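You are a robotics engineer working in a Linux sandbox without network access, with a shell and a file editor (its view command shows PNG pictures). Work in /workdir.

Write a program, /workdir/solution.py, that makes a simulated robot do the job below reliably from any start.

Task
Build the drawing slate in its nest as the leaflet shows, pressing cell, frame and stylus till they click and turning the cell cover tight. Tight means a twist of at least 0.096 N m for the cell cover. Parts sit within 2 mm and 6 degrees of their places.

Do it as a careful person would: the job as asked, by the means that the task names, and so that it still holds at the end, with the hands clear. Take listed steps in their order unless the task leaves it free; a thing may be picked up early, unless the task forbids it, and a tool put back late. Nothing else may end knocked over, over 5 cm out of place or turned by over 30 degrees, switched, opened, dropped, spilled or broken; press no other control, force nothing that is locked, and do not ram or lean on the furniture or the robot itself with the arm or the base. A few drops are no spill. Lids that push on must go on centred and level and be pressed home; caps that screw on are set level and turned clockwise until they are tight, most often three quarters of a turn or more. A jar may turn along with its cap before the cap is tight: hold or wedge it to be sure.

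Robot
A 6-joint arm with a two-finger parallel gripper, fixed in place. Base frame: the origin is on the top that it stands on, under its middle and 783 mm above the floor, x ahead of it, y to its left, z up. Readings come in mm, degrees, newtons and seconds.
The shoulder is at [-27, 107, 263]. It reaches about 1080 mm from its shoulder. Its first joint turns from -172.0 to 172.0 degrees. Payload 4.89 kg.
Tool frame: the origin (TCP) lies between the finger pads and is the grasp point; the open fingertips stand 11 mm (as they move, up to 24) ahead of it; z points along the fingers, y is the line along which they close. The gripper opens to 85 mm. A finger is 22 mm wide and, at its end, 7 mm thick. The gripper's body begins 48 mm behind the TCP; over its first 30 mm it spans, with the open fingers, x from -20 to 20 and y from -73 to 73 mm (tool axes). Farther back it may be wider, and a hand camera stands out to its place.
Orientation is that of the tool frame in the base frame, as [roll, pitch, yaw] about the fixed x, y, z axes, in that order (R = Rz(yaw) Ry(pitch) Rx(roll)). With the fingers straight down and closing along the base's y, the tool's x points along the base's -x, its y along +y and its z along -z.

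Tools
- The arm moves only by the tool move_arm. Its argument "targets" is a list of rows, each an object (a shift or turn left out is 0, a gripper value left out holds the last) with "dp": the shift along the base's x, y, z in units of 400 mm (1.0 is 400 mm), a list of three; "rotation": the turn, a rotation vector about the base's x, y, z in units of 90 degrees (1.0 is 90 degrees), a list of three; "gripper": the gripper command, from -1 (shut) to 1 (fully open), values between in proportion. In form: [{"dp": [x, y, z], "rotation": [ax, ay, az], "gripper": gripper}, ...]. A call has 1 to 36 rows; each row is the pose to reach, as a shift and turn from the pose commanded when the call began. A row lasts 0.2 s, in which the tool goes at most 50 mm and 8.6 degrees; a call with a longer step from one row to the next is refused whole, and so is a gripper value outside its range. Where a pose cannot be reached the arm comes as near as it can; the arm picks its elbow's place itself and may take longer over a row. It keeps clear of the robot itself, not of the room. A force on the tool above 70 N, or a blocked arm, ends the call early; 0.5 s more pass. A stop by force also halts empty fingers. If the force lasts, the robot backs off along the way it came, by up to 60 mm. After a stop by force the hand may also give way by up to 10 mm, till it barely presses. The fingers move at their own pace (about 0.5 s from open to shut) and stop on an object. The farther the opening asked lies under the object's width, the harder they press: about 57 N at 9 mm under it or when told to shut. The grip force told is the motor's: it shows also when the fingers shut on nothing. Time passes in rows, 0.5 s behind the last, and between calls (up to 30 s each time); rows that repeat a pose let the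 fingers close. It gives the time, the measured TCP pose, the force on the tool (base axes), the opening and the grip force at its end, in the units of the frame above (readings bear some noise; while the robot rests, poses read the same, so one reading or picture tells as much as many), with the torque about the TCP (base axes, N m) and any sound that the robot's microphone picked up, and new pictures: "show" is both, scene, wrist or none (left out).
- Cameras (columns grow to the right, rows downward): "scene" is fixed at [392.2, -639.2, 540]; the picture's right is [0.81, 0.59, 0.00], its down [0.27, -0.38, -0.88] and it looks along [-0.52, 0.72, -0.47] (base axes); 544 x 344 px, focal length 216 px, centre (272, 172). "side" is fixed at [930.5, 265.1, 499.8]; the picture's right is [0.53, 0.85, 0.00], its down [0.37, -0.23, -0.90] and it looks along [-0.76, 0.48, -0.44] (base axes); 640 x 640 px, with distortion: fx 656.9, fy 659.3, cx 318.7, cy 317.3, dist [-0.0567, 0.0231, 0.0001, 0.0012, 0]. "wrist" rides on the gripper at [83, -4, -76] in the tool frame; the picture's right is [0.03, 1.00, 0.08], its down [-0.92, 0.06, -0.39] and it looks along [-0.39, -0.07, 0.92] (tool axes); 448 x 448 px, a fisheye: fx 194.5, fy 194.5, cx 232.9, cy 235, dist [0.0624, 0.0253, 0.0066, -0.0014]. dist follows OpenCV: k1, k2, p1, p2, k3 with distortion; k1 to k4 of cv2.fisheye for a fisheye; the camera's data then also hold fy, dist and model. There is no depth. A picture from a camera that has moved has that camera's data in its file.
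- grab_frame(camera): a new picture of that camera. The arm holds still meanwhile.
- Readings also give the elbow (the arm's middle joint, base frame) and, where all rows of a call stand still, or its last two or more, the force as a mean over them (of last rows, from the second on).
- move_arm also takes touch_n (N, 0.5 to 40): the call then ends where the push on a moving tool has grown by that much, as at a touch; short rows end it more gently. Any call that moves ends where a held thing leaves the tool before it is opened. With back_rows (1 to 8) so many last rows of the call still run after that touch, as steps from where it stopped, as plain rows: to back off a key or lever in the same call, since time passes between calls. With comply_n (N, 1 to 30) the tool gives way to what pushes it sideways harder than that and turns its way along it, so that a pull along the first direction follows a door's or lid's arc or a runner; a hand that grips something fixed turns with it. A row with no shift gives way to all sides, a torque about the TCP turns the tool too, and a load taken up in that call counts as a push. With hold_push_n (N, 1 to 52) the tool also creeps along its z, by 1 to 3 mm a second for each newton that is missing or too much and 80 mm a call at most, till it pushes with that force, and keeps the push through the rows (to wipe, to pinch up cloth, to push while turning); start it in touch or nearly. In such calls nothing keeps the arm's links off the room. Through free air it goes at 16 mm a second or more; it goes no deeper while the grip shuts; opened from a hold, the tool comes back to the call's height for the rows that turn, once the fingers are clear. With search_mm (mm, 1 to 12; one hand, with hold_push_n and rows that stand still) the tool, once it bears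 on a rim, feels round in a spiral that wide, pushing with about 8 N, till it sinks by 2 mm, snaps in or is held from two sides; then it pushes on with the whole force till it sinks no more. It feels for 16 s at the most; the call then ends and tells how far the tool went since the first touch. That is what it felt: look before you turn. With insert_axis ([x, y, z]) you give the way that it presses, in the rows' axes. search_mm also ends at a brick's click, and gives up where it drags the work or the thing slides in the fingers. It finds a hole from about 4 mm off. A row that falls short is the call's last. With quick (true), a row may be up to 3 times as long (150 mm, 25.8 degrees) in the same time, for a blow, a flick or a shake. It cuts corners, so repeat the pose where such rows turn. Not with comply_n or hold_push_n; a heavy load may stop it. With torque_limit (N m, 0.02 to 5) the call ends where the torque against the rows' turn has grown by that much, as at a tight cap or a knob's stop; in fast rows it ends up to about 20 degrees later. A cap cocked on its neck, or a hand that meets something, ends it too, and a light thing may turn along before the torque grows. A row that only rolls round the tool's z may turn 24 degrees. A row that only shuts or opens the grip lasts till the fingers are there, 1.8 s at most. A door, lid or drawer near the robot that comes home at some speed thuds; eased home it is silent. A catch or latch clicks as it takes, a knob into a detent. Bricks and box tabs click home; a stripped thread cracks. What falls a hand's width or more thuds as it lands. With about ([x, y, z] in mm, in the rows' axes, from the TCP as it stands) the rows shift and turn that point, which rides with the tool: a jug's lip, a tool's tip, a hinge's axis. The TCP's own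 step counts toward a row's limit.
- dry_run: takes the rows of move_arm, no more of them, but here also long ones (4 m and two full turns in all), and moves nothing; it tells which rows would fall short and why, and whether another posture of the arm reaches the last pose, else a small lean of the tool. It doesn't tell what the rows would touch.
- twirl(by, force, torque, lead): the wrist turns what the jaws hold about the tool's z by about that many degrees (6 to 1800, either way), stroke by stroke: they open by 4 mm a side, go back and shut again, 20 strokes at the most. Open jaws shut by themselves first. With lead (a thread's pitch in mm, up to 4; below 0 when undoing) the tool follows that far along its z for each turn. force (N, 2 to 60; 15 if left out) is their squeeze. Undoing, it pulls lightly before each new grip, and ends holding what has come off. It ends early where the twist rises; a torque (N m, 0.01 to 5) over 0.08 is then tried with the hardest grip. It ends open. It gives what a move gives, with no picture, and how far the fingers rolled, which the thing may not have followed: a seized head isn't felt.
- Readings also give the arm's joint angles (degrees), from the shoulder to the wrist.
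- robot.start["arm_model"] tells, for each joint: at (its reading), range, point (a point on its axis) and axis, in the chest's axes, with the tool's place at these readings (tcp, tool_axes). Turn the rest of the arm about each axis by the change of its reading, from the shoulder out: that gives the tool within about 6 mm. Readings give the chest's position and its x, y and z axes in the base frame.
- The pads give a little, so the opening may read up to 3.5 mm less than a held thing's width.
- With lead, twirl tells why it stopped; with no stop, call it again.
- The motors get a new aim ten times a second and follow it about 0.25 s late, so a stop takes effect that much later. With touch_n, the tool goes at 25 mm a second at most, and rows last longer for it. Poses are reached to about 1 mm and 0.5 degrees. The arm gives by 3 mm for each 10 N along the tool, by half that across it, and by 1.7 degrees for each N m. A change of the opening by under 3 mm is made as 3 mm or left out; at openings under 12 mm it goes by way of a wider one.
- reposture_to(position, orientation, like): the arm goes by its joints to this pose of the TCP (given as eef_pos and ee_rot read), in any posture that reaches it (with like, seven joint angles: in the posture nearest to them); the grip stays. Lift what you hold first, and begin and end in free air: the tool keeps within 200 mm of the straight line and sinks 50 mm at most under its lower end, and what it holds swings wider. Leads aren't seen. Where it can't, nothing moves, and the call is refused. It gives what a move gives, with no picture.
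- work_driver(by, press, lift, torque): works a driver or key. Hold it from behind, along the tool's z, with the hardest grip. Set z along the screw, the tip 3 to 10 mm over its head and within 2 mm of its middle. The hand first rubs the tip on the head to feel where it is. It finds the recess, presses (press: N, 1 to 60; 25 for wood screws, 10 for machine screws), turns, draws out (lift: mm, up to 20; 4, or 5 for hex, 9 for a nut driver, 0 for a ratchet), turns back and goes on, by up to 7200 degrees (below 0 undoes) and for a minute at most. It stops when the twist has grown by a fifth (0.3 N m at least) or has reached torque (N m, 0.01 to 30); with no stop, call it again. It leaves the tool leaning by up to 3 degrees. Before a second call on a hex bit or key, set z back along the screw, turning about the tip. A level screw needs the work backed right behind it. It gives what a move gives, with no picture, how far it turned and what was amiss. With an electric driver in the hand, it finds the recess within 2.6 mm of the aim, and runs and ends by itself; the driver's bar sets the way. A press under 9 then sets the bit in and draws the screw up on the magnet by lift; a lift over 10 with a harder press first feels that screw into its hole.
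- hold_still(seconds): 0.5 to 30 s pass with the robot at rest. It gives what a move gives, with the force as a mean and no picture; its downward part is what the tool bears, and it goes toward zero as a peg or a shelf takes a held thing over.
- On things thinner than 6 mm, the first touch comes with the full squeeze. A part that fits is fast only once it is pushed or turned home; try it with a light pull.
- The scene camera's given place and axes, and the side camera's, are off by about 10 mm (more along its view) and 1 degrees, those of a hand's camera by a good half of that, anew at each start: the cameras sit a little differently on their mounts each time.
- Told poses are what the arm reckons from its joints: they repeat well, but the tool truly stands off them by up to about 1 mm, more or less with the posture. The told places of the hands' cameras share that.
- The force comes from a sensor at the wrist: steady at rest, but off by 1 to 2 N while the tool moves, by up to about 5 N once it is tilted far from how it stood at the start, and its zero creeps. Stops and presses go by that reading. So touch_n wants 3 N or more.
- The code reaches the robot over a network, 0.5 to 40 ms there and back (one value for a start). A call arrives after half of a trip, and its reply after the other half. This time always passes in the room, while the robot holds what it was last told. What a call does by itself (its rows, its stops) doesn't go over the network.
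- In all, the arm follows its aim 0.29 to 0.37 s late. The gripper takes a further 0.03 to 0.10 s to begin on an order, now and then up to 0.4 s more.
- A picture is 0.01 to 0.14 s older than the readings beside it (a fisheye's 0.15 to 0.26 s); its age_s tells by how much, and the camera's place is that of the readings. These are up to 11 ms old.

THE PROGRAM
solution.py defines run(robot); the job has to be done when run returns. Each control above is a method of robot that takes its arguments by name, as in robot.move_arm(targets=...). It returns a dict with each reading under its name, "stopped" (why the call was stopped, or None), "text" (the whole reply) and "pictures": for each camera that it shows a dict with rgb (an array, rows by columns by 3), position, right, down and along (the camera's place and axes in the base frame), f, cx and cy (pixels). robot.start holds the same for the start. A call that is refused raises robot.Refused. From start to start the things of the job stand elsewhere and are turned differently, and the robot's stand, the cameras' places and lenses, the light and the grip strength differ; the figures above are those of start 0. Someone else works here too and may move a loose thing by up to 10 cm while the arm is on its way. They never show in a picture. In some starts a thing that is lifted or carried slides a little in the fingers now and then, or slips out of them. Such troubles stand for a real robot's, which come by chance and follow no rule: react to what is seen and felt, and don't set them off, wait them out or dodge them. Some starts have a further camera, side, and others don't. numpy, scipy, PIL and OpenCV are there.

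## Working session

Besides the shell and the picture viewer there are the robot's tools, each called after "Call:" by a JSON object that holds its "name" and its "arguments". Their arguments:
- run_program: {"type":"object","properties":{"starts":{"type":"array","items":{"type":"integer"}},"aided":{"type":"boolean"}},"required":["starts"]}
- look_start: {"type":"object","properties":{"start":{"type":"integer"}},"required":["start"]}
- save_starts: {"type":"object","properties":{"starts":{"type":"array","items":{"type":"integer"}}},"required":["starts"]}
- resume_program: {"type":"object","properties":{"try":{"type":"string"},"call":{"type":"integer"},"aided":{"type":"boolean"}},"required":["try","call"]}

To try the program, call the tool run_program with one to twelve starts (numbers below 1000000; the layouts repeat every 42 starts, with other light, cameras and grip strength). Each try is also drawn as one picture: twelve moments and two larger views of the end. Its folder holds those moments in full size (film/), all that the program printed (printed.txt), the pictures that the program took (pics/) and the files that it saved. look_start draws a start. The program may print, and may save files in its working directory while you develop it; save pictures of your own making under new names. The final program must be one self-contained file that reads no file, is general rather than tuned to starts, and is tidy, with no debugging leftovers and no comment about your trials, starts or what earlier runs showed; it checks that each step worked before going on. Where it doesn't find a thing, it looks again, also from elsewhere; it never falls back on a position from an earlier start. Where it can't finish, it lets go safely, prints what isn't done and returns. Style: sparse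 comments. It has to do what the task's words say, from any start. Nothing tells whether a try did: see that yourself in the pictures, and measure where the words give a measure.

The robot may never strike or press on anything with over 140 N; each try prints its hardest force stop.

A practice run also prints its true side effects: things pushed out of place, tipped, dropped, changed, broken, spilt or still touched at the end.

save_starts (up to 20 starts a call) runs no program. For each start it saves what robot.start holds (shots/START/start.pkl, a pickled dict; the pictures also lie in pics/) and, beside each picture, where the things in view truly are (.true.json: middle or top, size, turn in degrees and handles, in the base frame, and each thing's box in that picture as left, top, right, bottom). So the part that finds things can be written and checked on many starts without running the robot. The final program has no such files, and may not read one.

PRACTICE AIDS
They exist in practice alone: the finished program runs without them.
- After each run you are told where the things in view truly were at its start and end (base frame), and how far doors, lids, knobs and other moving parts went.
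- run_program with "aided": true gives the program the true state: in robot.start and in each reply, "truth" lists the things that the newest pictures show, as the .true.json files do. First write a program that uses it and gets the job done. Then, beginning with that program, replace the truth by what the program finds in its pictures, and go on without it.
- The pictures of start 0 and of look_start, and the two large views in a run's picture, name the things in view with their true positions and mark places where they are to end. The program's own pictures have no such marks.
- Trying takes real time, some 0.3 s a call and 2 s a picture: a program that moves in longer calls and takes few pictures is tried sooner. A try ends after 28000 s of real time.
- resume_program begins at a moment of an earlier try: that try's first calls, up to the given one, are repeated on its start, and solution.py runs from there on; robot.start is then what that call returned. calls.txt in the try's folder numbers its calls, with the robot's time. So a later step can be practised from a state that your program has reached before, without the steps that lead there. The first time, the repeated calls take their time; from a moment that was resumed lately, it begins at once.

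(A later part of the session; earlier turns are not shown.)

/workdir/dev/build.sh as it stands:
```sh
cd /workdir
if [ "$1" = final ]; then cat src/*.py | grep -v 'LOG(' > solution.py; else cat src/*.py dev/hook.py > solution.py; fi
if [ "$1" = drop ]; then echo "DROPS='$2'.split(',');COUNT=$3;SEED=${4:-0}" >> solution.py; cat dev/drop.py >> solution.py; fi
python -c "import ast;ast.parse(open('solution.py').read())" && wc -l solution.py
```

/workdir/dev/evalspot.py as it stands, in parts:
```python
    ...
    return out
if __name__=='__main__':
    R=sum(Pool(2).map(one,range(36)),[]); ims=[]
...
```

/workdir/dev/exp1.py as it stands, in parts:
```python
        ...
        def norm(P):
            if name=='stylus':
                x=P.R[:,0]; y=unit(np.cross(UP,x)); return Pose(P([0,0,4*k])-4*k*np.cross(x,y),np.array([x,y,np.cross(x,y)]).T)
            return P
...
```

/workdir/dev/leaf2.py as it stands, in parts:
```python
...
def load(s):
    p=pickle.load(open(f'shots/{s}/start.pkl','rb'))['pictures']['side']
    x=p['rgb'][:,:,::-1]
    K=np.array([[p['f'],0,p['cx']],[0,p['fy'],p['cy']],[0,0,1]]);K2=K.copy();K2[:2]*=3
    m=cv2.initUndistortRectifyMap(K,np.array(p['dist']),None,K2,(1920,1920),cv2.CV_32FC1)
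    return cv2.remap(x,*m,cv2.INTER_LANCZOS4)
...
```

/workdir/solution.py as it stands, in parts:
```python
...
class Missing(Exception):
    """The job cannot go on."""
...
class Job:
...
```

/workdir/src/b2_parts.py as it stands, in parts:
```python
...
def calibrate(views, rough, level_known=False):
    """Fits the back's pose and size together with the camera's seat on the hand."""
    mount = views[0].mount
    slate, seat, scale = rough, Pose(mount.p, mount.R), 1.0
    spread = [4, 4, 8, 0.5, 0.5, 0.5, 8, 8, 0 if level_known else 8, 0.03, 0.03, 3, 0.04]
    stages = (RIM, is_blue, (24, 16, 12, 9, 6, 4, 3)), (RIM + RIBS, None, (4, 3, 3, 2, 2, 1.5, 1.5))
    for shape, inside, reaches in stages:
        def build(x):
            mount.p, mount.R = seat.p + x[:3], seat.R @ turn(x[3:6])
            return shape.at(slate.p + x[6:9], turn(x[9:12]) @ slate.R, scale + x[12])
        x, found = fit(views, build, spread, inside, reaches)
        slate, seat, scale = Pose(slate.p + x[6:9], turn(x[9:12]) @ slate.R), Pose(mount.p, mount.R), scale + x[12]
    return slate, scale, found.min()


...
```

Call:
{"name": "run_program", "arguments": {"starts": [200,203,206,210,212,215,218,221,225,226,230,239]}}

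```text
start 200: the program ran to its end; ended at 32 s after 14 calls; force stops 0; side effects: slate back is still touched; picture: runs/070_start200/film.png
truly, at the start (base frame, mm): round magnet middle [160.0, 689.0, 12.0], turned 96.0 degrees; round magnet middle [172.0, 785.0, 12.0], turned -103.0 degrees; slate circuit board middle [109.0, 575.0, 12.0], turned -97.0 degrees; erase key middle [34.0, 882.0, 3.0], turned 179.0 degrees; lock slider middle [207.0, 640.0, 5.0], turned -5.0 degrees; screen panel middle [106.0, 465.0, 12.0], turned -123.0 degrees; coin cell middle [171.0, 877.0, 11.0], turned -111.0 degrees; slate frame middle [-70.0, 491.0, 10.0], turned -81.0 degrees; cell cover middle [227.0, 913.0, 3.0], turned 21.0 degrees; stylus middle [8.0, 657.0, 1.0], turned 158.0 degrees; slate parts board middle [73.0, 505.0, 5.0], turned 89.0 degrees; slate back middle [24.0, 779.0, 11.0], turned 86.0 degrees; small parts board middle [168.0, 807.0, 3.0], turned 88.0 degrees
truly, at the end (base frame, mm): round magnet middle [160.0, 689.0, 12.0], turned 96.0 degrees; round magnet middle [172.0, 785.0, 12.0], turned -103.0 degrees; slate circuit board middle [109.0, 575.0, 12.0], turned -97.0 degrees; erase key middle [34.0, 882.0, 3.0], turned 179.0 degrees; lock slider middle [207.0, 640.0, 5.0], turned -5.0 degrees; screen panel middle [106.0, 465.0, 12.0], turned -123.0 degrees; coin cell middle [171.0, 877.0, 11.0], turned -111.0 degrees; slate frame middle [-70.0, 491.0, 10.0], turned -81.0 degrees; cell cover middle [227.0, 913.0, 3.0], turned 21.0 degrees; stylus middle [8.0, 657.0, 1.0], turned 158.0 degrees; slate back middle [23.0, 779.0, 11.0], turned 86.0 degrees; small parts board middle [168.0, 807.0, 3.0], turned 88.0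 degrees; slate parts board middle [73.0, 505.0, 5.0], turned 89.0 degrees; battery middle [-260.0, 618.0, 7.0], turned -90.0 degrees; toy handle number two middle [-272.0, 618.0, 3.0], turned -90.0 degrees; front shell middle [-284.0, 904.0, 7.0], turned 79.0 degrees
Stopped: the slate's back was not felt where it was seen. Not done: magnet, magnet, board, cell, slider, key, screen, frame, cover, stylus.

start 203: the program ran to its end; ended at 1130 s after 623 calls; force stops 0; side effects: none; picture: runs/070_start203/film.png
truly, at the start (base frame, mm): round magnet middle [715.0, -573.0, 10.0], turned 143.0 degrees; round magnet middle [630.0, -516.0, 10.0], turned -35.0 degrees; slate circuit board middle [485.0, -311.0, 9.0], turned -41.0 degrees; erase key middle [750.0, -581.0, 6.0], turned -84.0 degrees; lock slider middle [621.0, -444.0, -3.0], turned 143.0 degrees; screen panel middle [385.0, -268.0, 9.0], turned 143.0 degrees; coin cell middle [550.0, -457.0, 9.0], turned -43.0 degrees; slate frame middle [406.0, -146.0, 10.0], turned -29.0 degrees; cell cover middle [535.0, -516.0, 0.0], turned -116.0 degrees; stylus middle [576.0, -304.0, -2.0], turned -128.0 degrees; front shell middle [640.0, -26.0, 4.0], turned -32.0 degrees; battery lead middle [674.0, -16.0, 10.0]; battery middle [673.0, -57.0, 3.0], turned 150.0 degrees; toy handle number two middle [679.0, -47.0, 0.0], turned 150.0 degrees; slate parts board middle [442.0, -256.0, 2.0], turned -26.0 degrees
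truly, at the end (base frame, mm): round magnet middle [670.0, -386.0, 6.0], turned 116.0 degrees; round magnet middle [635.0, -362.0, 6.0], turned 4.0 degrees; slate circuit board middle [708.0, -412.0, 10.0], turned -34.0 degrees; erase key middle [698.0, -426.0, 15.0], turned -119.0 degrees; lock slider middle [659.0, -422.0, 12.0], turned -35.0 degrees; screen panel middle [653.0, -374.0, 12.0], turned 146.0 degrees; coin cell middle [716.0, -400.0, 11.0], turned -20.0 degrees; slate frame middle [667.0, -383.0, 16.0], turned -34.0 degrees; cell cover middle [716.0, -400.0, 21.0], turned -126.0 degrees; stylus middle [672.0, -345.0, 21.0], turned -34.0 degrees; slate back middle [667.0, -383.0, 7.0], turned -34.0 degrees; small parts board middle [650.0, -530.0, 0.0], turned -35.0 degrees; slate parts board middle [442.0, -256.0, 2.0], turned -26.0 degrees; slate leaflet middle [939.0, -554.0, 122.0], turned -38.0 degrees; battery middle [673.0, -57.0, 3.0], turned 150.0 degrees; toy handle number two middle [679.0, -47.0, 0.0], turned 150.0 degrees

start 206: the program ran to its end; ended at 856 s after 461 calls; force stops 0; side effects: none; picture: runs/070_start206/film.png
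truly, at the start (base frame, mm): round magnet middle [722.0, 64.0, 10.0], turned 38.0 degrees; round magnet middle [792.0, 129.0, 10.0], turned 34.0 degrees; slate circuit board middle [618.0, 16.0, 11.0], turned -139.0 degrees; erase key middle [882.0, 111.0, 1.0], turned 118.0 degrees; lock slider middle [751.0, 17.0, 3.0], turned 136.0 degrees; screen panel middle [524.0, -61.0, 11.0], turned -118.0 degrees; coin cell middle [873.0, 194.0, 9.0], turned -141.0 degrees; slate frame middle [518.0, 146.0, 9.0], turned -63.0 degrees; cell cover middle [942.0, 160.0, 2.0], turned -5.0 degrees; stylus middle [408.0, 86.0, -1.0], turned -115.0 degrees; slate parts board middle [537.0, -3.0, 4.0], turned 43.0 degrees
truly, at the end (base frame, mm): round magnet middle [687.0, 200.0, 8.0], turned 104.0 degrees; round magnet middle [720.0, 228.0, 8.0], turned 120.0 degrees; slate circuit board middle [758.0, 261.0, 12.0], turned 40.0 degrees; erase key middle [770.0, 247.0, 18.0], turned -156.0 degrees; lock slider middle [754.0, 207.0, 14.0], turned -140.0 degrees; screen panel middle [704.0, 214.0, 14.0], turned -140.0 degrees; coin cell middle [748.0, 273.0, 13.0], turned -133.0 degrees; slate frame middle [717.0, 226.0, 19.0], turned 40.0 degrees; cell cover middle [748.0, 272.0, 24.0], turned 30.0 degrees; stylus middle [680.0, 242.0, 25.0], turned 40.0 degrees; small parts board middle [815.0, 145.0, 1.0], turned 40.0 degrees; slate back middle [717.0, 226.0, 10.0], turned 40.0 degrees; slate parts board middle [538.0, -4.0, 4.0], turned 43.0 degrees; slate leaflet middle [960.0, 458.0, 123.0], turned 42.0 degrees; toy handle number two middle [396.0, 327.0, 1.0], turned -136.0 degrees; front shell middle [595.0, 535.0, 5.0], turned 33.0 degrees

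start 210: the program ran to its end; ended at 856 s after 483 calls; force stops 0; side effects: none; picture: runs/070_start210/film.png
truly, at the start (base frame, mm): round magnet middle [321.0, 643.0, 13.0], turned -79.0 degrees; round magnet middle [302.0, 838.0, 13.0], turned -101.0 degrees; slate circuit board middle [272.0, 504.0, 13.0], turned 92.0 degrees; erase key middle [242.0, 746.0, 3.0], turned -138.0 degrees; lock slider middle [256.0, 639.0, 6.0], turned 97.0 degrees; screen panel middle [267.0, 394.0, 13.0], turned -97.0 degrees; coin cell middle [310.0, 737.0, 12.0], turned -89.0 degrees; slate frame middle [83.0, 487.0, 11.0], turned -97.0 degrees; cell cover middle [315.0, 877.0, 10.0], turned -15.0 degrees; stylus middle [394.0, 484.0, 1.0], turned 111.0 degrees; slate back middle [155.0, 695.0, 12.0], turned 97.0 degrees; slate parts board middle [235.0, 437.0, 6.0], turned 91.0 degrees; battery middle [-93.0, 482.0, 7.0], turned -79.0 degrees; toy handle number two middle [-104.0, 480.0, 3.0], turned -79.0 degrees; front shell middle [-94.0, 437.0, 7.0], turned 99.0 degrees; battery lead middle [-123.0, 456.0, 13.0]
truly, at the end (base frame, mm): round magnet middle [161.0, 655.0, 10.0], turned -42.0 degrees; round magnet middle [155.0, 699.0, 10.0], turned -129.0 degrees; slate circuit board middle [148.0, 748.0, 14.0], turned 98.0 degrees; erase key middle [167.0, 751.0, 20.0], turned 138.0 degrees; lock slider middle [191.0, 716.0, 16.0], turned 97.0 degrees; screen panel middle [158.0, 677.0, 16.0], turned -83.0 degrees; coin cell middle [133.0, 746.0, 16.0], turned -84.0 degrees; slate frame middle [155.0, 696.0, 21.0], turned 97.0 degrees; cell cover middle [133.0, 746.0, 26.0], turned 3.0 degrees; stylus middle [121.0, 673.0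, 27.0], turned 98.0 degrees; slate back middle [155.0, 696.0, 12.0], turned 97.0 degrees; small parts board middle [309.0, 764.0, 4.0], turned 95.0 degrees; slate parts board middle [235.0, 437.0, 6.0], turned 91.0 degrees; slate leaflet middle [105.0, 1019.0, 134.0], turned 97.0 degrees; battery middle [-93.0, 482.0, 7.0], turned -79.0 degrees; toy handle number two middle [-104.0, 480.0, 3.0], turned -79.0 degrees

start 212: the program ran to its end; ended at 983 s after 548 calls; force stops 0; side effects: none; picture: runs/070_start212/film.png
truly, at the start (base frame, mm): round magnet middle [469.0, -509.0, 15.0], turned 115.0 degrees; round magnet middle [624.0, -648.0, 15.0], turned -49.0 degrees; slate circuit board middle [432.0, -404.0, 15.0], turned 132.0 degrees; erase key middle [613.0, -310.0, 5.0], turned 75.0 degrees; lock slider middle [640.0, -601.0, 2.0], turned 142.0 degrees; screen panel middle [353.0, -319.0, 15.0], turned 128.0 degrees; coin cell middle [549.0, -578.0, 14.0], turned 155.0 degrees; slate frame middle [476.0, -217.0, 17.0], turned -92.0 degrees; cell cover middle [603.0, -701.0, 5.0], turned -35.0 degrees; stylus middle [256.0, -386.0, 2.0], turned 150.0 degrees; battery middle [656.0, -125.0, 8.0], turned 144.0 degrees; front shell middle [626.0, -90.0, 8.0], turned -38.0 degrees; toy handle number two middle [662.0, -116.0, 4.0], turned 144.0 degrees; slate parts board middle [409.0, -332.0, 8.0], turned -46.0 degrees; slate back middle [616.0, -449.0, 13.0], turned -40.0 degrees; front shell middle [901.0, -276.0, 8.0], turned -47.0 degrees
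truly, at the end (base frame, mm): round magnet middle [619.0, -452.0, 12.0], turned 135.0 degrees; round magnet middle [585.0, -423.0, 12.0], turned -17.0 degrees; slate circuit board middle [657.0, -485.0, 16.0], turned -42.0 degrees; erase key middle [645.0, -499.0, 22.0], turned 126.0 degrees; lock slider middle [603.0, -489.0, 18.0], turned 140.0 degrees; screen panel middle [603.0, -437.0, 18.0], turned 139.0 degrees; coin cell middle [668.0, -473.0, 17.0], turned 157.0 degrees; slate frame middle [616.0, -449.0, 23.0], turned -40.0 degrees; cell cover middle [668.0, -472.0, 28.0], turned -17.0 degrees; stylus middle [627.0, -409.0, 28.0], turned -40.0 degrees; slate back middle [616.0, -449.0, 13.0], turned -40.0 degrees; small parts board middle [566.0, -594.0, 5.0], turned -40.0 degrees; slate parts board middle [409.0, -332.0, 8.0], turned -46.0 degrees; slate leaflet middle [872.0, -655.0, 134.0], turned -40.0 degrees; battery middle [656.0, -125.0, 8.0], turned 144.0 degrees; toy handle number two middle [662.0, -116.0, 4.0], turned 144.0 degrees

start 215: the program ran to its end; ended at 870 s after 457 calls; force stops 1, the hardest at 70 N; side effects: none; picture: runs/070_start215/film.png
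truly, at the start (base frame, mm): round magnet middle [176.0, 652.0, 16.0], turned -91.0 degrees; round magnet middle [210.0, 868.0, 16.0], turned -121.0 degrees; slate circuit board middle [124.0, 553.0, 16.0], turned -132.0 degrees; erase key middle [248.0, 801.0, 6.0], turned -146.0 degrees; lock slider middle [176.0, 629.0, 15.0], turned 173.0 degrees; screen panel middle [110.0, 436.0, 16.0], turned 66.0 degrees; coin cell middle [188.0, 757.0, 15.0], turned 58.0 degrees; slate frame middle [11.0, 542.0, 16.0], turned 133.0 degrees; cell cover middle [223.0, 889.0, 13.0], turned 75.0 degrees; stylus middle [61.0, 320.0, 4.0], turned -171.0 degrees; slate parts board middle [77.0, 488.0, 9.0], turned 83.0 degrees; slate back middle [45.0, 738.0, 14.0], turned 84.0 degrees
truly, at the end (base frame, mm): round magnet middle [41.0, 697.0, 13.0], turned -113.0 degrees; round magnet middle [45.0, 741.0, 13.0], turned -126.0 degrees; slate circuit board middle [50.0, 790.0, 17.0], turned 84.0 degrees; erase key middle [69.0, 788.0, 23.0], turned -107.0 degrees; lock slider middle [85.0, 749.0, 19.0], turned -96.0 degrees; screen panel middle [43.0, 719.0, 19.0], turned 84.0 degrees; coin cell middle [35.0, 792.0, 18.0], turned 68.0 degrees; slate frame middle [45.0, 737.0, 24.0], turned 84.0 degrees; cell cover middle [35.0, 792.0, 28.0], turned 20.0 degrees; stylus middle [7.0, 723.0, 29.0], turned 84.0 degrees; slate back middle [45.0, 737.0, 14.0], turned 84.0 degrees; small parts board middle [193.0, 785.0, 6.0], turned 81.0 degrees; slate parts board middle [77.0, 488.0, 9.0], turned 83.0 degrees; battery middle [-245.0, 586.0, 9.0], turned -92.0 degrees; toy handle number two middle [-256.0, 587.0, 6.0], turned -92.0 degrees; front shell middle [-256.0, 542.0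, 9.0], turned 86.0 degrees

start 218: the program ran to its end; ended at 872 s after 471 calls; force stops 0; side effects: none; picture: runs/070_start218/film.png
truly, at the start (base frame, mm): round magnet middle [441.0, -489.0, 8.0], turned -16.0 degrees; round magnet middle [517.0, -557.0, 8.0], turned 144.0 degrees; slate circuit board middle [397.0, -364.0, 9.0], turned -48.0 degrees; erase key middle [473.0, -587.0, -1.0], turned 6.0 degrees; lock slider middle [627.0, -644.0, 7.0], turned -90.0 degrees; screen panel middle [306.0, -302.0, 8.0], turned -60.0 degrees; coin cell middle [588.0, -626.0, 7.0], turned 158.0 degrees; slate frame middle [496.0, -250.0, 6.0], turned 89.0 degrees; cell cover middle [419.0, -550.0, 0.0], turned -60.0 degrees; stylus middle [228.0, -343.0, 2.0], turned -48.0 degrees; slate parts board middle [365.0, -301.0, 2.0], turned -37.0 degrees; slate back middle [595.0, -442.0, 7.0], turned -42.0 degrees; small parts board middle [532.0, -573.0, -1.0], turned -43.0 degrees
truly, at the end (base frame, mm): round magnet middle [597.0, -444.0, 6.0], turned 19.0 degrees; round magnet middle [565.0, -416.0, 6.0], turned -167.0 degrees; slate circuit board middle [632.0, -476.0, 10.0], turned -42.0 degrees; erase key middle [621.0, -490.0, 15.0], turned 113.0 degrees; lock slider middle [582.0, -480.0, 11.0], turned 138.0 degrees; screen panel middle [581.0, -431.0, 11.0], turned -42.0 degrees; coin cell middle [642.0, -465.0, 11.0], turned 154.0 degrees; slate frame middle [594.0, -442.0, 16.0], turned -42.0 degrees; cell cover middle [643.0, -465.0, 21.0], turned -121.0 degrees; stylus middle [605.0, -404.0, 21.0], turned -41.0 degrees; slate back middle [594.0, -442.0, 7.0], turned -42.0 degrees; small parts board middle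 [532.0, -573.0, -1.0], turned -43.0 degrees; slate parts board middle [365.0, -301.0, 2.0], turned -37.0 degrees; slate leaflet middle [842.0, -648.0, 126.0], turned -42.0 degrees; battery middle [643.0, -119.0, 3.0], turned 142.0 degrees; toy handle number two middle [650.0, -109.0, -1.0], turned 142.0 degrees

start 221: the program ran to its end; ended at 1018 s after 540 calls; force stops 0; side effects: none; picture: runs/070_start221/film.png
truly, at the start (base frame, mm): round magnet middle [286.0, 958.0, 11.0], turned -91.0 degrees; round magnet middle [243.0, 769.0, 11.0], turned -115.0 degrees; slate circuit board middle [162.0, 641.0, 13.0], turned -110.0 degrees; erase key middle [339.0, 850.0, 3.0], turned 112.0 degrees; lock slider middle [316.0, 747.0, 5.0], turned 13.0 degrees; screen panel middle [134.0, 522.0, 13.0], turned 84.0 degrees; coin cell middle [261.0, 860.0, 10.0], turned -106.0 degrees; slate frame middle [42.0, 613.0, 13.0], turned 20.0 degrees; cell cover middle [326.0, 806.0, 3.0], turned -33.0 degrees; stylus middle [27.0, 519.0, 15.0], turned 174.0 degrees; slate parts board middle [110.0, 577.0, 6.0], turned 80.0 degrees
truly, at the end (base frame, mm): round magnet middle [133.0, 796.0, 10.0], turned 111.0 degrees; round magnet middle [142.0, 841.0, 10.0], turned -38.0 degrees; slate circuit board middle [151.0, 890.0, 14.0], turned 80.0 degrees; erase key middle [169.0, 887.0, 20.0], turned 133.0 degrees; lock slider middle [182.0, 846.0, 16.0], turned 79.0 degrees; screen panel middle [137.0, 819.0, 16.0], turned 79.0 degrees; coin cell middle [136.0, 893.0, 15.0], turned 128.0 degrees; slate frame middle [141.0, 837.0, 21.0], turned 79.0 degrees; cell cover middle [136.0, 893.0, 26.0], turned -70.0 degrees; stylus middle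 [101.0, 826.0, 26.0], turned 79.0 degrees; slate back middle [141.0, 837.0, 11.0], turned 79.0 degrees; small parts board middle [269.0, 884.0, 3.0], turned 76.0 degrees; slate parts board middle [110.0, 577.0, 6.0], turned 80.0 degrees; slate leaflet middle [189.0, 1158.0, 122.0], turned 77.0 degrees; toy handle number two middle [-173.0, 714.0, 3.0], turned -97.0 degrees; front shell middle [-176.0, 670.0, 6.0], turned 81.0 degrees

start 225: the program ran to its end; ended at 1206 s after 683 calls; force stops 0; side effects: none; picture: runs/070_start225/film.png
truly, at the start (base frame, mm): round magnet middle [945.0, 41.0, 7.0], turned -142.0 degrees; round magnet middle [859.0, -16.0, 7.0], turned 58.0 degrees; slate circuit board middle [625.0, -56.0, 8.0], turned 7.0 degrees; erase key middle [1004.0, 36.0, -2.0], turned -5.0 degrees; lock slider middle [806.0, 41.0, -1.0], turned -169.0 degrees; screen panel middle [530.0, -114.0, 7.0], turned 17.0 degrees; coin cell middle [770.0, -74.0, 6.0], turned -113.0 degrees; slate frame middle [493.0, 3.0, 12.0], turned 114.0 degrees; cell cover middle [967.0, 70.0, 5.0], turned 86.0 degrees; stylus middle [714.0, -60.0, -4.0], turned -43.0 degrees; slate parts board middle [548.0, -62.0, 1.0], turned 28.0 degrees
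truly, at the end (base frame, mm): round magnet middle [750.0, 101.0, 5.0], turned -112.0 degrees; round magnet middle [713.0, 79.0, 5.0], turned -131.0 degrees; slate circuit board middle [791.0, 125.0, 9.0], turned 30.0 degrees; erase key middle [800.0, 110.0, 14.0], turned 21.0 degrees; lock slider middle [779.0, 75.0, 10.0], turned -150.0 degrees; screen panel middle [732.0, 90.0, 10.0], turned 30.0 degrees; coin cell middle [784.0, 138.0, 10.0], turned -134.0 degrees; slate frame middle [747.0, 99.0, 15.0], turned 30.0 degrees; cell cover middle [784.0, 138.0, 20.0], turned -9.0 degrees; stylus middle [713.0, 121.0, 21.0], turned 30.0 degrees; slate back middle [747.0, 99.0, 6.0], turned 30.0 degrees; small parts board middle [879.0, 1.0, -2.0], turned 35.0 degrees; slate parts board middle [548.0, -62.0, 1.0], turned 28.0 degrees; slate leaflet middle [1025.0, 272.0, 125.0], turned 31.0 degrees; battery middle [453.0, 243.0, 1.0], turned -145.0 degrees; toy handle number two middle [447.0, 252.0, -2.0], turned -145.0 degrees

start 226: the program ran to its end; ended at 6 s after 6 calls; force stops 0; side effects: none; picture: runs/070_start226/film.png
truly, at the start (base frame, mm): round magnet middle [145.0, 920.0, 13.0], turned 73.0 degrees; round magnet middle [140.0, 813.0, 13.0], turned -79.0 degrees; slate circuit board middle [69.0, 593.0, 14.0], turned -117.0 degrees; erase key middle [76.0, 684.0, 4.0], turned 89.0 degrees; lock slider middle [114.0, 666.0, 6.0], turned -116.0 degrees; screen panel middle [68.0, 477.0, 14.0], turned -84.0 degrees; coin cell middle [136.0, 705.0, 12.0], turned -85.0 degrees; slate frame middle [-98.0, 457.0, 12.0], turned 124.0 degrees; cell cover middle [196.0, 835.0, 4.0], turned 166.0 degrees; stylus middle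 [0.0, 636.0, 8.0], turned 65.0 degrees; front shell middle [-288.0, 567.0, 8.0], turned 91.0 degrees; battery lead middle [-315.0, 590.0, 14.0]; battery middle [-281.0, 612.0, 7.0], turned -87.0 degrees; toy handle number two middle [-292.0, 611.0, 4.0], turned -87.0 degrees; slate parts board middle [31.0, 523.0, 7.0], turned 86.0 degrees
truly, at the end (base frame, mm): round magnet middle [145.0, 920.0, 13.0], turned 73.0 degrees; round magnet middle [140.0, 813.0, 13.0], turned -79.0 degrees; slate circuit board middle [69.0, 593.0, 14.0], turned -117.0 degrees; erase key middle [76.0, 684.0, 4.0], turned 89.0 degrees; lock slider middle [114.0, 666.0, 6.0], turned -116.0 degrees; screen panel middle [68.0, 477.0, 14.0], turned -84.0 degrees; coin cell middle [136.0, 705.0, 12.0], turned -85.0 degrees; slate frame middle [-98.0, 457.0, 12.0], turned 124.0 degrees; cell cover middle [196.0, 835.0, 4.0], turned 166.0 degrees; stylus middle [0.0, 636.0, 8.0], turned 65.0 degrees; front shell middle [-288.0, 567.0, 8.0], turned 91.0 degrees; battery middle [-281.0, 612.0, 7.0], turned -87.0 degrees; toy handle number two middle [-292.0, 611.0, 4.0], turned -87.0 degrees; slate parts board middle [31.0, 523.0, 7.0], turned 86.0 degrees
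Stopped: the nest was not found. Not done: magnet, magnet, board, cell, slider, key, screen, frame, cover, stylus.

start 230: the program ran to its end; ended at 1132 s after 658 calls; force stops 0; side effects: none; picture: runs/070_start230/film.png
truly, at the start (base frame, mm): round magnet middle [928.0, 194.0, 9.0], turned -133.0 degrees; round magnet middle [850.0, 126.0, 9.0], turned 27.0 degrees; slate circuit board middle [642.0, 36.0, 10.0], turned 21.0 degrees; erase key middle [727.0, 105.0, 1.0], turned -66.0 degrees; screen panel middle [560.0, -42.0, 10.0], turned -136.0 degrees; coin cell middle [777.0, 44.0, 9.0], turned -124.0 degrees; slate frame middle [614.0, 61.0, 14.0], turned 120.0 degrees; cell cover middle [802.0, 42.0, 7.0], turned 159.0 degrees; stylus middle [582.0, -111.0, 4.0], turned 12.0 degrees; slate parts board middle [573.0, 12.0, 3.0], turned 40.0 degrees
truly, at the end (base frame, mm): round magnet middle [705.0, 199.0, 7.0], turned -61.0 degrees; round magnet middle [736.0, 227.0, 7.0], turned 81.0 degrees; slate circuit board middle [771.0, 259.0, 11.0], turned 41.0 degrees; erase key middle [782.0, 245.0, 17.0], turned -25.0 degrees; lock slider middle [769.0, 208.0, 13.0], turned 42.0 degrees; screen panel middle [720.0, 213.0, 13.0], turned -138.0 degrees; coin cell middle [761.0, 270.0, 12.0], turned -130.0 degrees; slate frame middle [733.0, 225.0, 18.0], turned 42.0 degrees; cell cover middle [762.0, 270.0, 22.0], turned 42.0 degrees; stylus middle [697.0, 239.0, 23.0], turned 42.0 degrees; slate back middle [733.0, 225.0, 9.0], turned 42.0 degrees; small parts board middle [870.0, 140.0, 1.0], turned 45.0 degrees; slate parts board middle [573.0, 12.0, 3.0], turned 40.0 degrees; slate leaflet middle [972.0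, 464.0, 120.0], turned 41.0 degrees; battery middle [417.0, 308.0, 4.0], turned -134.0 degrees; toy handle number two middle [409.0, 316.0, 1.0], turned -134.0 degrees

start 239: the program ran to its end; ended at 1002 s after 523 calls; force stops 0; side effects: none; picture: runs/070_start239/film.png
truly, at the start (base frame, mm): round magnet middle [752.0, -38.0, 5.0], turned 10.0 degrees; round magnet middle [850.0, -29.0, 5.0], turned -3.0 degrees; slate circuit board middle [620.0, 39.0, 8.0], turned 166.0 degrees; erase key middle [1010.0, -68.0, -3.0], turned 153.0 degrees; lock slider middle [890.0, 14.0, 0.0], turned 130.0 degrees; screen panel middle [503.0, 34.0, 7.0], turned 36.0 degrees; coin cell middle [952.0, -31.0, 4.0], turned 165.0 degrees; slate frame middle [549.0, 163.0, 11.0], turned 13.0 degrees; cell cover middle [855.0, -86.0, -2.0], turned 156.0 degrees; stylus middle [659.0, 32.0, 1.0], turned 79.0 degrees; front shell middle [585.0, 382.0, 1.0], turned 4.0 degrees; battery middle [629.0, 378.0, 1.0], turned -174.0 degrees; toy handle number two middle [628.0, 389.0, -3.0], turned -174.0 degrees; foam tray middle [427.0, 710.0, 16.0], turned -175.0 degrees
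truly, at the end (base frame, mm): round magnet middle [821.0, 110.0, 4.0], turned 90.0 degrees; round magnet middle [774.0, 108.0, 4.0], turned 61.0 degrees; slate circuit board middle [872.0, 111.0, 9.0], turned 2.0 degrees; erase key middle [873.0, 93.0, 15.0], turned -145.0 degrees; lock slider middle [834.0, 70.0, 11.0], turned -178.0 degrees; screen panel middle [797.0, 109.0, 11.0], turned 2.0 degrees; coin cell middle [872.0, 128.0, 10.0], turned -176.0 degrees; slate frame middle [817.0, 109.0, 16.0], turned 2.0 degrees; cell cover middle [872.0, 127.0, 21.0], turned -178.0 degrees; stylus middle [797.0, 147.0, 22.0], turned 2.0 degrees; slate back middle [817.0, 109.0, 6.0], turned 2.0 degrees; small parts board middle [875.0, -31.0, -3.0], turned 2.0 degrees; slate parts board middle [544.0, 72.0, 0.0], turned 5.0 degrees; slate leaflet middle [1140.0, 139.0, 122.0], turned 0.0 degrees; battery middle [629.0, 378.0, 1.0], turned -174.0 degrees; toy handle number two middle [628.0, 389.0, -3.0], turned -174.0 degrees
```

```bash
cd /workdir; cat runs/070_start226/calls.txt; ls runs/070_start226/pics runs/070_start200/pics | grep png; cat runs/070_start200/calls.txt | tr '\n' ';'; sed -n '/^def spot_nest/,/^def [a-z]/p' solution.py; sed -n '/^def tinted/,/^def [a-z]/p;/^def white_balance/,/^def [a-z]/p' solution.py
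python - <<'E'
import glob,cv2,numpy as np
fs=sorted(glob.glob('/workdir/runs/070_start226/pics/*wrist.png'))[:2]+sorted(glob.glob('/workdir/runs/070_start200/pics/*wrist.png'))[-4:]
print(fs)
im=[cv2.resize(cv2.imread(f),(336,336),interpolation=cv2.INTER_AREA) for f in fs]
while len(im)<6: im.append(im[0]*0)
cv2.imwrite('/workdir/v/a.png',np.vstack([np.hstack(im[:3]),np.hstack(im[3:6])]))
E
```

```text
1 1.1 s move_arm
2 2.0 s move_arm
3 2.9 s move_arm
4 3.8 s move_arm
5 4.9 s move_arm
6 6.2 s move_arm
000_scene.png
000_side.png
000_wrist.png
002_wrist.png
005_wrist.png
007_wrist.png
010_wrist.png
012_wrist.png
000_scene.png
000_side.png
000_wrist.png
1 3.6 s move_arm;2 3.6 s grab_frame;3 6.9 s move_arm;4 6.9 s grab_frame;5 11.0 s move_arm;6 11.0 s grab_frame;7 15.1 s move_arm;8 15.1 s grab_frame;9 19.2 s move_arm;10 19.2 s grab_frame;11 20.6 s move_arm;12 25.3 s move_arm;13 30.7 s move_arm;14 31.9 s move_arm;def spot_nest(view):
    """Rough pose of the slate's back: a blue oblong with an orange border."""
    plan = Plan(view, Pose([*view.pose.p[:2], 10]), 1400, 2.5)
    blue = cv2.morphologyEx(np.uint8(tinted(plan.rgb, 218, 28, 0.42)), cv2.MORPH_CLOSE, disc(2)) > 0
    orange = tinted(plan.rgb, 38, 32, 0.2)
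    best, most = None, 0.5
    for blob in blobs(plan, blue, 6000, 20000):
        body = np.uint8(blob.mask)
        border = orange[cv2.dilate(body, disc(6)) > cv2.dilate(body, disc(2))].mean()
        if border > most and 120 < blob.length < 180 and 70 < blob.width < 120:
            yaw = heading(blob.p) + wrap(blob.yaw - heading(blob.p), 180)
            best, most = Pose(blob.p - 8 * UP, turn([0, 0, yaw])), border
    return best


# ---------------------------------------------------------------- fitting shapes to pictures

VIVID = np.float32([[1.8, -0.8, 0], [-0.8, 1.8, 0], [0, 0, 1]])  # sets dark grey off against the dark green bench


class Shape:
    """Points along edges, each with its tangent and the normals of the two faces that meet there."""

    def __init__(self, edges, traits, solids=()):
        self.edges, self.traits, self.solids = edges, traits, list(solids)
        self.sharp, self.tone = traits[:, 0] > 0, traits[:, 1:]

    def only(self, test):
        keep = test(*self.edges[:, 0].T)
        return Shape(self.edges[keep], self.traits[keep], self.solids)

    def __add__(self, other):
        return Shape(np.r_[self.edges, other.edges], np.r_[self.traits, other.traits], self.solids + other.solids)

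    def at(self, p=(0, 0, 0), R=np.eye(3), scale=1.0):
        edges = self.edges @ R.T
        edges[:, 0] = edges[:, 0] * scale + p
        return Shape(edges, self.traits, [(n @ R.T, d * scale + n @ R.T @ p) for n, d in self.solids])

    def shown(self, eye):
        """Which edges are seen from there, and which of them belong to the outline."""
        points = self.edges[:, 0]
        rays = eye - points
        front = np.einsum("nfi,ni->nf", self.edges[:, 2:], unit(rays))
        outline = front.prod(1) < 0
        seen = outline | self.sharp & (front[:, 1] > 0.1)
        for normals, offsets in self.solids:
            speed, room = rays @ normals.T + 1e-9, offsets - 0.1 - points @ normals.T
            enter = np.where(speed < 0, room / speed, 0).max(1, initial=0)
            seen &= enter > np.where(speed > 0, room / speed, 1).min(1)
        return seen, outline

    def traced(self, view, outline_only=False):
        """The visible edges, their pixels and their outward directions in a view."""
        seen, outline = self.shown(view.pose.p)
        points, tangents, first, second = self.edges.transpose(1, 0, 2)
        pixels = view.project(points)
        across = unit(view.project(points + 0.3 * tangents) - pixels) @ QUARTER
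        flank = np.where(outline[:, None], first + second, first - second * (first * second).sum(1, keepdims=True))
        across *= np.sign(((view.project(points + 0.3 * flank) - pixels) * across).sum(1))[:, None]
        seen &= view.sees(pixels + 2 * across) & view.sees(pixels - 2 * across)
        index = np.flatnonzero(seen & outline if outline_only else seen)
        return index, pixels[index], across[index]


def oblong(length, width, radius=0.0, step=2.0):
def tinted(rgb, hue, spread, saturation, value=40):
    hsv = cv2.cvtColor(np.float32(rgb).reshape(1, -1, 3), cv2.COLOR_RGB2HSV).reshape(rgb.shape)
    return (abs(wrap(hsv[..., 0] - hue)) < spread) & (hsv[..., 1] > saturation) & (hsv[..., 2] > value)


def white_balance(view):
def white_balance(view):
    colours = view.rgb[view.clear > 0]
    greys = colours[(colours.min(1) > np.maximum(110, 0.72 * colours.max(1))) & (colours.max(1) < 245)]
    return np.median(greys.mean(1, keepdims=True) / greys, 0) if len(greys) > 500 else np.ones(3)


def disc(radius):
['/workdir/runs/070_start226/pics/000_wrist.png', '/workdir/runs/070_start200/pics/005_wrist.png', '/workdir/runs/070_start200/pics/007_wrist.png', '/workdir/runs/070_start200/pics/010_wrist.png', '/workdir/runs/070_start200/pics/012_wrist.png']
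```

View /workdir/v/a.png

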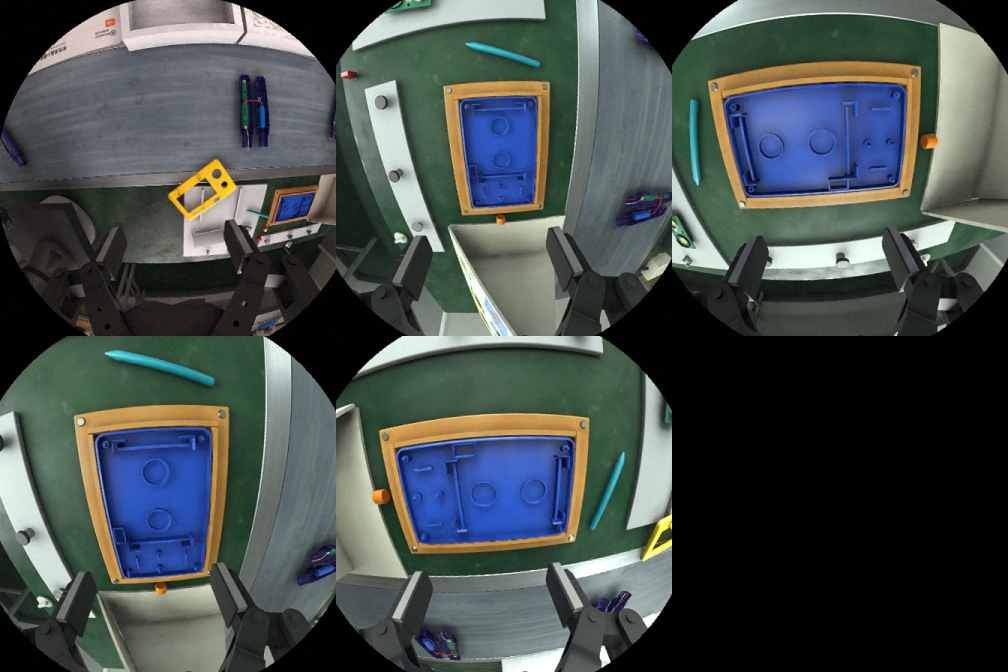

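```bash
cd /workdir && cat > dev/early.py <<'E'

def _stop(self,step): raise Missing('early exit')
Job.install=_stop
_cal=calibrate
def calibrate(views,*a,**k):
    r=_cal(views,*a,**k); print('cal',r[0].p,round(r[0].yaw,1),round(r[1],3),round(r[2],2),views[0].mount.p); return r
E
sh dev/build.sh; cat dev/early.py >> solution.py
```

```text
1761 solution.py
```

Call:
{"name": "run_program", "arguments": {"starts": [200,226], "aided": true}}

```text
start 200: the program ran to its end; ended at 84 s after 40 calls; force stops 0; side effects: none; picture: runs/071_start200/film.png
truly, at the start (base frame, mm): round magnet middle [160.0, 689.0, 12.0], turned 96.0 degrees; round magnet middle [172.0, 785.0, 12.0], turned -103.0 degrees; slate circuit board middle [109.0, 575.0, 12.0], turned -97.0 degrees; erase key middle [34.0, 882.0, 3.0], turned 179.0 degrees; lock slider middle [207.0, 640.0, 5.0], turned -5.0 degrees; screen panel middle [106.0, 465.0, 12.0], turned -123.0 degrees; coin cell middle [171.0, 877.0, 11.0], turned -111.0 degrees; slate frame middle [-70.0, 491.0, 10.0], turned -81.0 degrees; cell cover middle [227.0, 913.0, 3.0], turned 21.0 degrees; stylus middle [8.0, 657.0, 1.0], turned 158.0 degrees; slate parts board middle [73.0, 505.0, 5.0], turned 89.0 degrees; slate back middle [24.0, 779.0, 11.0], turned 86.0 degrees; small parts board middle [168.0, 807.0, 3.0], turned 88.0 degrees
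truly, at the end (base frame, mm): round magnet middle [160.0, 689.0, 12.0], turned 96.0 degrees; round magnet middle [172.0, 785.0, 12.0], turned -103.0 degrees; slate circuit board middle [109.0, 575.0, 12.0], turned -97.0 degrees; erase key middle [34.0, 882.0, 3.0], turned 179.0 degrees; lock slider middle [207.0, 640.0, 5.0], turned -5.0 degrees; screen panel middle [106.0, 465.0, 12.0], turned -123.0 degrees; coin cell middle [171.0, 877.0, 11.0], turned -111.0 degrees; slate frame middle [-70.0, 491.0, 10.0], turned -81.0 degrees; cell cover middle [227.0, 913.0, 3.0], turned 21.0 degrees; stylus middle [8.0, 657.0, 1.0], turned 158.0 degrees; slate back middle [24.0, 779.0, 11.0], turned 86.0 degrees; battery middle [-260.0, 618.0, 7.0], turned -90.0 degrees; small parts board middle [168.0, 807.0, 3.0], turned 88.0 degrees; slate parts board middle [73.0, 505.0, 5.0], turned 89.0 degrees; toy handle number two middle [-272.0, 618.0, 3.0], turned -90.0 degrees; front shell middle [-269.0, 573.0, 7.0], turned 88.0 degrees
cal [ 24.17 779.03  12.69] 85.7 0.941 0.66 [ 5.78 -1.62  3.61]
cal [ 24.11 779.05   3.91] 86.2 0.94 0.61 [ 5.22 -5.07 11.9 ]
Stopped: early exit. Not done: magnet, magnet, board, cell, slider, key, screen, frame, cover, stylus.
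troubles 0

start 226: the program ran to its end; ended at 6 s after 6 calls; force stops 0; side effects: none; picture: runs/071_start226/film.png
truly, at the start (base frame, mm): round magnet middle [145.0, 920.0, 13.0], turned 73.0 degrees; round magnet middle [140.0, 813.0, 13.0], turned -79.0 degrees; slate circuit board middle [69.0, 593.0, 14.0], turned -117.0 degrees; erase key middle [76.0, 684.0, 4.0], turned 89.0 degrees; lock slider middle [114.0, 666.0, 6.0], turned -116.0 degrees; screen panel middle [68.0, 477.0, 14.0], turned -84.0 degrees; coin cell middle [136.0, 705.0, 12.0], turned -85.0 degrees; slate frame middle [-98.0, 457.0, 12.0], turned 124.0 degrees; cell cover middle [196.0, 835.0, 4.0], turned 166.0 degrees; stylus middle [0.0, 636.0, 8.0], turned 65.0 degrees; front shell middle [-288.0, 567.0, 8.0], turned 91.0 degrees; battery lead middle [-315.0, 590.0, 14.0]; battery middle [-281.0, 612.0, 7.0], turned -87.0 degrees; toy handle number two middle [-292.0, 611.0, 4.0], turned -87.0 degrees; slate parts board middle [31.0, 523.0, 7.0], turned 86.0 degrees
truly, at the end (base frame, mm): round magnet middle [145.0, 920.0, 13.0], turned 73.0 degrees; round magnet middle [140.0, 813.0, 13.0], turned -79.0 degrees; slate circuit board middle [69.0, 593.0, 14.0], turned -117.0 degrees; erase key middle [76.0, 684.0, 4.0], turned 89.0 degrees; lock slider middle [114.0, 666.0, 6.0], turned -116.0 degrees; screen panel middle [68.0, 477.0, 14.0], turned -84.0 degrees; coin cell middle [136.0, 705.0, 12.0], turned -85.0 degrees; slate frame middle [-98.0, 457.0, 12.0], turned 124.0 degrees; cell cover middle [196.0, 835.0, 4.0], turned 166.0 degrees; stylus middle [0.0, 636.0, 8.0], turned 65.0 degrees; front shell middle [-288.0, 567.0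, 8.0], turned 91.0 degrees; battery middle [-281.0, 612.0, 7.0], turned -87.0 degrees; toy handle number two middle [-292.0, 611.0, 4.0], turned -87.0 degrees; slate parts board middle [31.0, 523.0, 7.0], turned 86.0 degrees
Stopped: the nest was not found. Not done: magnet, magnet, board, cell, slider, key, screen, frame, cover, stylus.
troubles 0
```

```bash
cd /workdir && python - <<'E'
import pickle,numpy as np
np.set_printoptions(suppress=True,precision=1)
C=pickle.load(open('runs/071_start226/log.pkl','rb'))['C']
print(C[0]['text'][:900])
for c in C[:6]: print(c['time'],c['n'],np.array(c['eef_pos']),np.array(c['ee_rot']),np.array(c['ft_force']),str(c['stopped'])[:140])
C=pickle.load(open('runs/071_start200/log.pkl','rb'))['C']
for c in C[5:11]: print(c['time'],c['n'],np.array(c['eef_pos']),np.array(c['ft_force']),c['finger_gap'],c['opt'],str(c['stopped'])[:60])
E
```

```text
time: 1.1
eef_pos: [-184.0, 392.1, 316.3]
ee_rot: [179.9, -0.1, 180.0]
ft_force: [0.3, 0.0, -0.3]
moment: [-0.01, 0.04, 0.0]
finger_gap: 85.3
grasp_force: 0.1
joint angles: [105.0, -3.9, 0.0, 113.1, 109.3, 90.0, 105.0]
elbow: [61.0, -30.1, 687.0]
out of reach, approached as far as the arm can: row 2 (row 2: the arm would meet the robot's body; short by 14.0 mm and 0.0 degrees)
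joints allow a turn about the tool's z of: [70.0, -280.0]
chest position: [0.0, 0.0, 262.9]
chest axes: [[1.0, 0.0, 0.0], [0.0, 1.0, 0.0], [0.0, 0.0, 1.0]]
1.1 20 [-184.   392.1  316.3] [179.9  -0.1 180. ] [ 0.3  0.  -0.3] None
2.0 25 [-184.2  392.   319.2] [179.9  -0.1 180. ] [ 0.5  0.  -0.1] None
2.9 14 [-184.   392.1  322.1] [179.9  -0.1 180. ] [ 0.6 -0.5  0. ] None
3.8 27 [-184.   392.   324.7] [179.9  -0.1 180. ] [ 0.5 -0.1 -0.1] None
4.9 20 [-183.9  392.1  327.7] [179.9  -0.1 180. ] [ 0.3  0.1 -0.3] None
6.2 3 [-183.9  392.1  327.6] [179.9  -0.1 180. ] [ 0.4 -0.1 -0.1] None
20.9 3 [-22.9 785.9  72.3] [ 1.   0.2 -0.6] 85.2 {} None
25.5 17 [ -1.4 764.1  58.5] [0.  0.3 0. ] 0.0 {} None
29.7 24 [ -1.4 763.8  30.4] [ 0.3 -0.4  0.9] 0.0 {'touch_n': 3.5} stopped in row 18: the force on the tool changed by as much 
30.8 8 [ -1.4 763.8  30.4] [0.7 0.3 0.7] 0.0 {'touch_n': 3.5} stopped in row 3: the force on the tool changed by as much a
32.6 6 [ -1.4 763.8  30.4] [ 0.4 -0.5  3. ] 0.0 {'hold_push_n': 3} None
33.8 3 [ -1.6 764.   73.4] [ 0.2 -0.5 -0.5] 0.0 {} None
```

```bash
cd /workdir && sed -n '/^def fit(/,/^def search/p' src/b1_fit.py | head -40; cat > dev/t.py <<'E'
import glob,pickle,sys,numpy as np
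from multiprocessing import Pool
src=''.join(open(f).read() for f in sorted(glob.glob('src/*.py')))
def mk(s):
    G={'LOG':lambda *a,**k:0,'__name__':'__main__'}; exec(src.replace('0 if level_known else 8','0 if level_known else %g'%s),G); return G
Gs=[mk(s) for s in (8,2,0)]
def one(f):
    L=pickle.load(open(f,'rb'))['L']
    if len(L)<9 or 'S' not in L[0] or L[0]['p'][2]<300 or L[1]['p'][2]>200: return
    out=[]
    for G in Gs:
        m=G['Pose'](); V=[G['View'](l['pic'],G['Pose'](l['p'],l['R']),l['gap'],m,l['balance']) for l in L[:5]]
        r=G['spot_nest'](V[1]) or G['spot_nest'](V[0]); s,k,q=G['calibrate'](V[1:],r)
        out+=[s.p[2]-L[0]['S'][0][2],np.linalg.norm((s.p-L[0]['S'][0])[:2])]
    return out+[L[0]['S'][0][2],L[-1]['mount'][0][2]]
with Pool(6) as p: R=np.array([r for r in p.map(one,sorted(glob.glob('runs/0[4-7]*/log.pkl'))) if r])
np.set_printoptions(suppress=True,precision=1)
print(len(R)); print(np.percentile(R,[0,5,50,95,100],axis=0))
E
python dev/t.py; python - <<'E'
import pickle,numpy as np
R=[]
for s in range(42):
    d=pickle.load(open(f'/workdir/shots/{s}/start.pkl','rb')); p=d['eef_pos']; R.append([np.hypot(*p[:2]),p[2],*d['joint angles'][:2]])
print(np.percentile(R,[0,50,100],axis=0).round())
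E
```

```text
def fit(views, build, spread, inside=None, reaches=(4, 3, 2, 1.5)):
    """Finds the numbers, each within about its spread of zero, for which build's shape matches the views.

    Also gives, for each view, the share of the shape's edges that were found in it."""
    spread, x = np.asarray(spread, float), np.zeros(len(spread))
    free, bloom = np.flatnonzero(spread), 0.0
    for reach in reaches:
        shape = build(x)
        found = [find_edges(view, shape, reach, inside) for view in views]
        worth = np.concatenate([f[3] for f in found])

        def misses(y):
            points = build(y).edges[:, 0]
            return np.concatenate([((v.project(points[f[0]]) - f[1]) * f[2]).sum(1) for v, f in zip(views, found)])
        miss = misses(x)
        slopes = [(misses(x + 0.01 * nudge) - miss) * 100 for nudge in np.diag(spread)[free]]
        slopes = np.array(slopes + [np.full(len(miss), 0.2)]).T
        prior, change = np.r_[x[free] / spread[free], 0], np.r_[np.zeros(len(free)), bloom]
        for tolerance in np.geomspace(reach / 2, reach / 4, 6):
            weight = 6 * worth / (1 + ((miss + slopes @ change) / tolerance) ** 2) ** 2
            weighted = slopes.T * weight
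            change = -np.linalg.solve(weighted @ slopes + np.eye(len(prior)), weighted @ miss + prior)
        x[free] += change[:-1] * spread[free]
        bloom = change[-1]
    build(x)
    hits = np.split(worth * np.exp(-((miss + slopes @ change) / 0.8) ** 2), np.cumsum([len(f[0]) for f in found])[:-1])
    return x, np.array([hit.sum() / (len(hit) + 2) for hit in hits])


52
[[-18.4   0.   -6.7   0.   -6.5   0.   -2.8 -16.9]
 [-14.7   0.   -5.    0.   -4.7   0.   -2.5 -11. ]
 [ -0.7   0.1  -0.1   0.1   0.2   0.1   1.8  -0.8]
 [  6.8   0.2   4.1   0.2   4.5   0.2   6.7  13.1]
 [  9.    0.3   4.5   0.3   4.8   0.3   8.5  20.2]]
[[436. 232. -97. -16.]
 [514. 282.  12.   1.]
 [641. 345. 103.  23.]]
```

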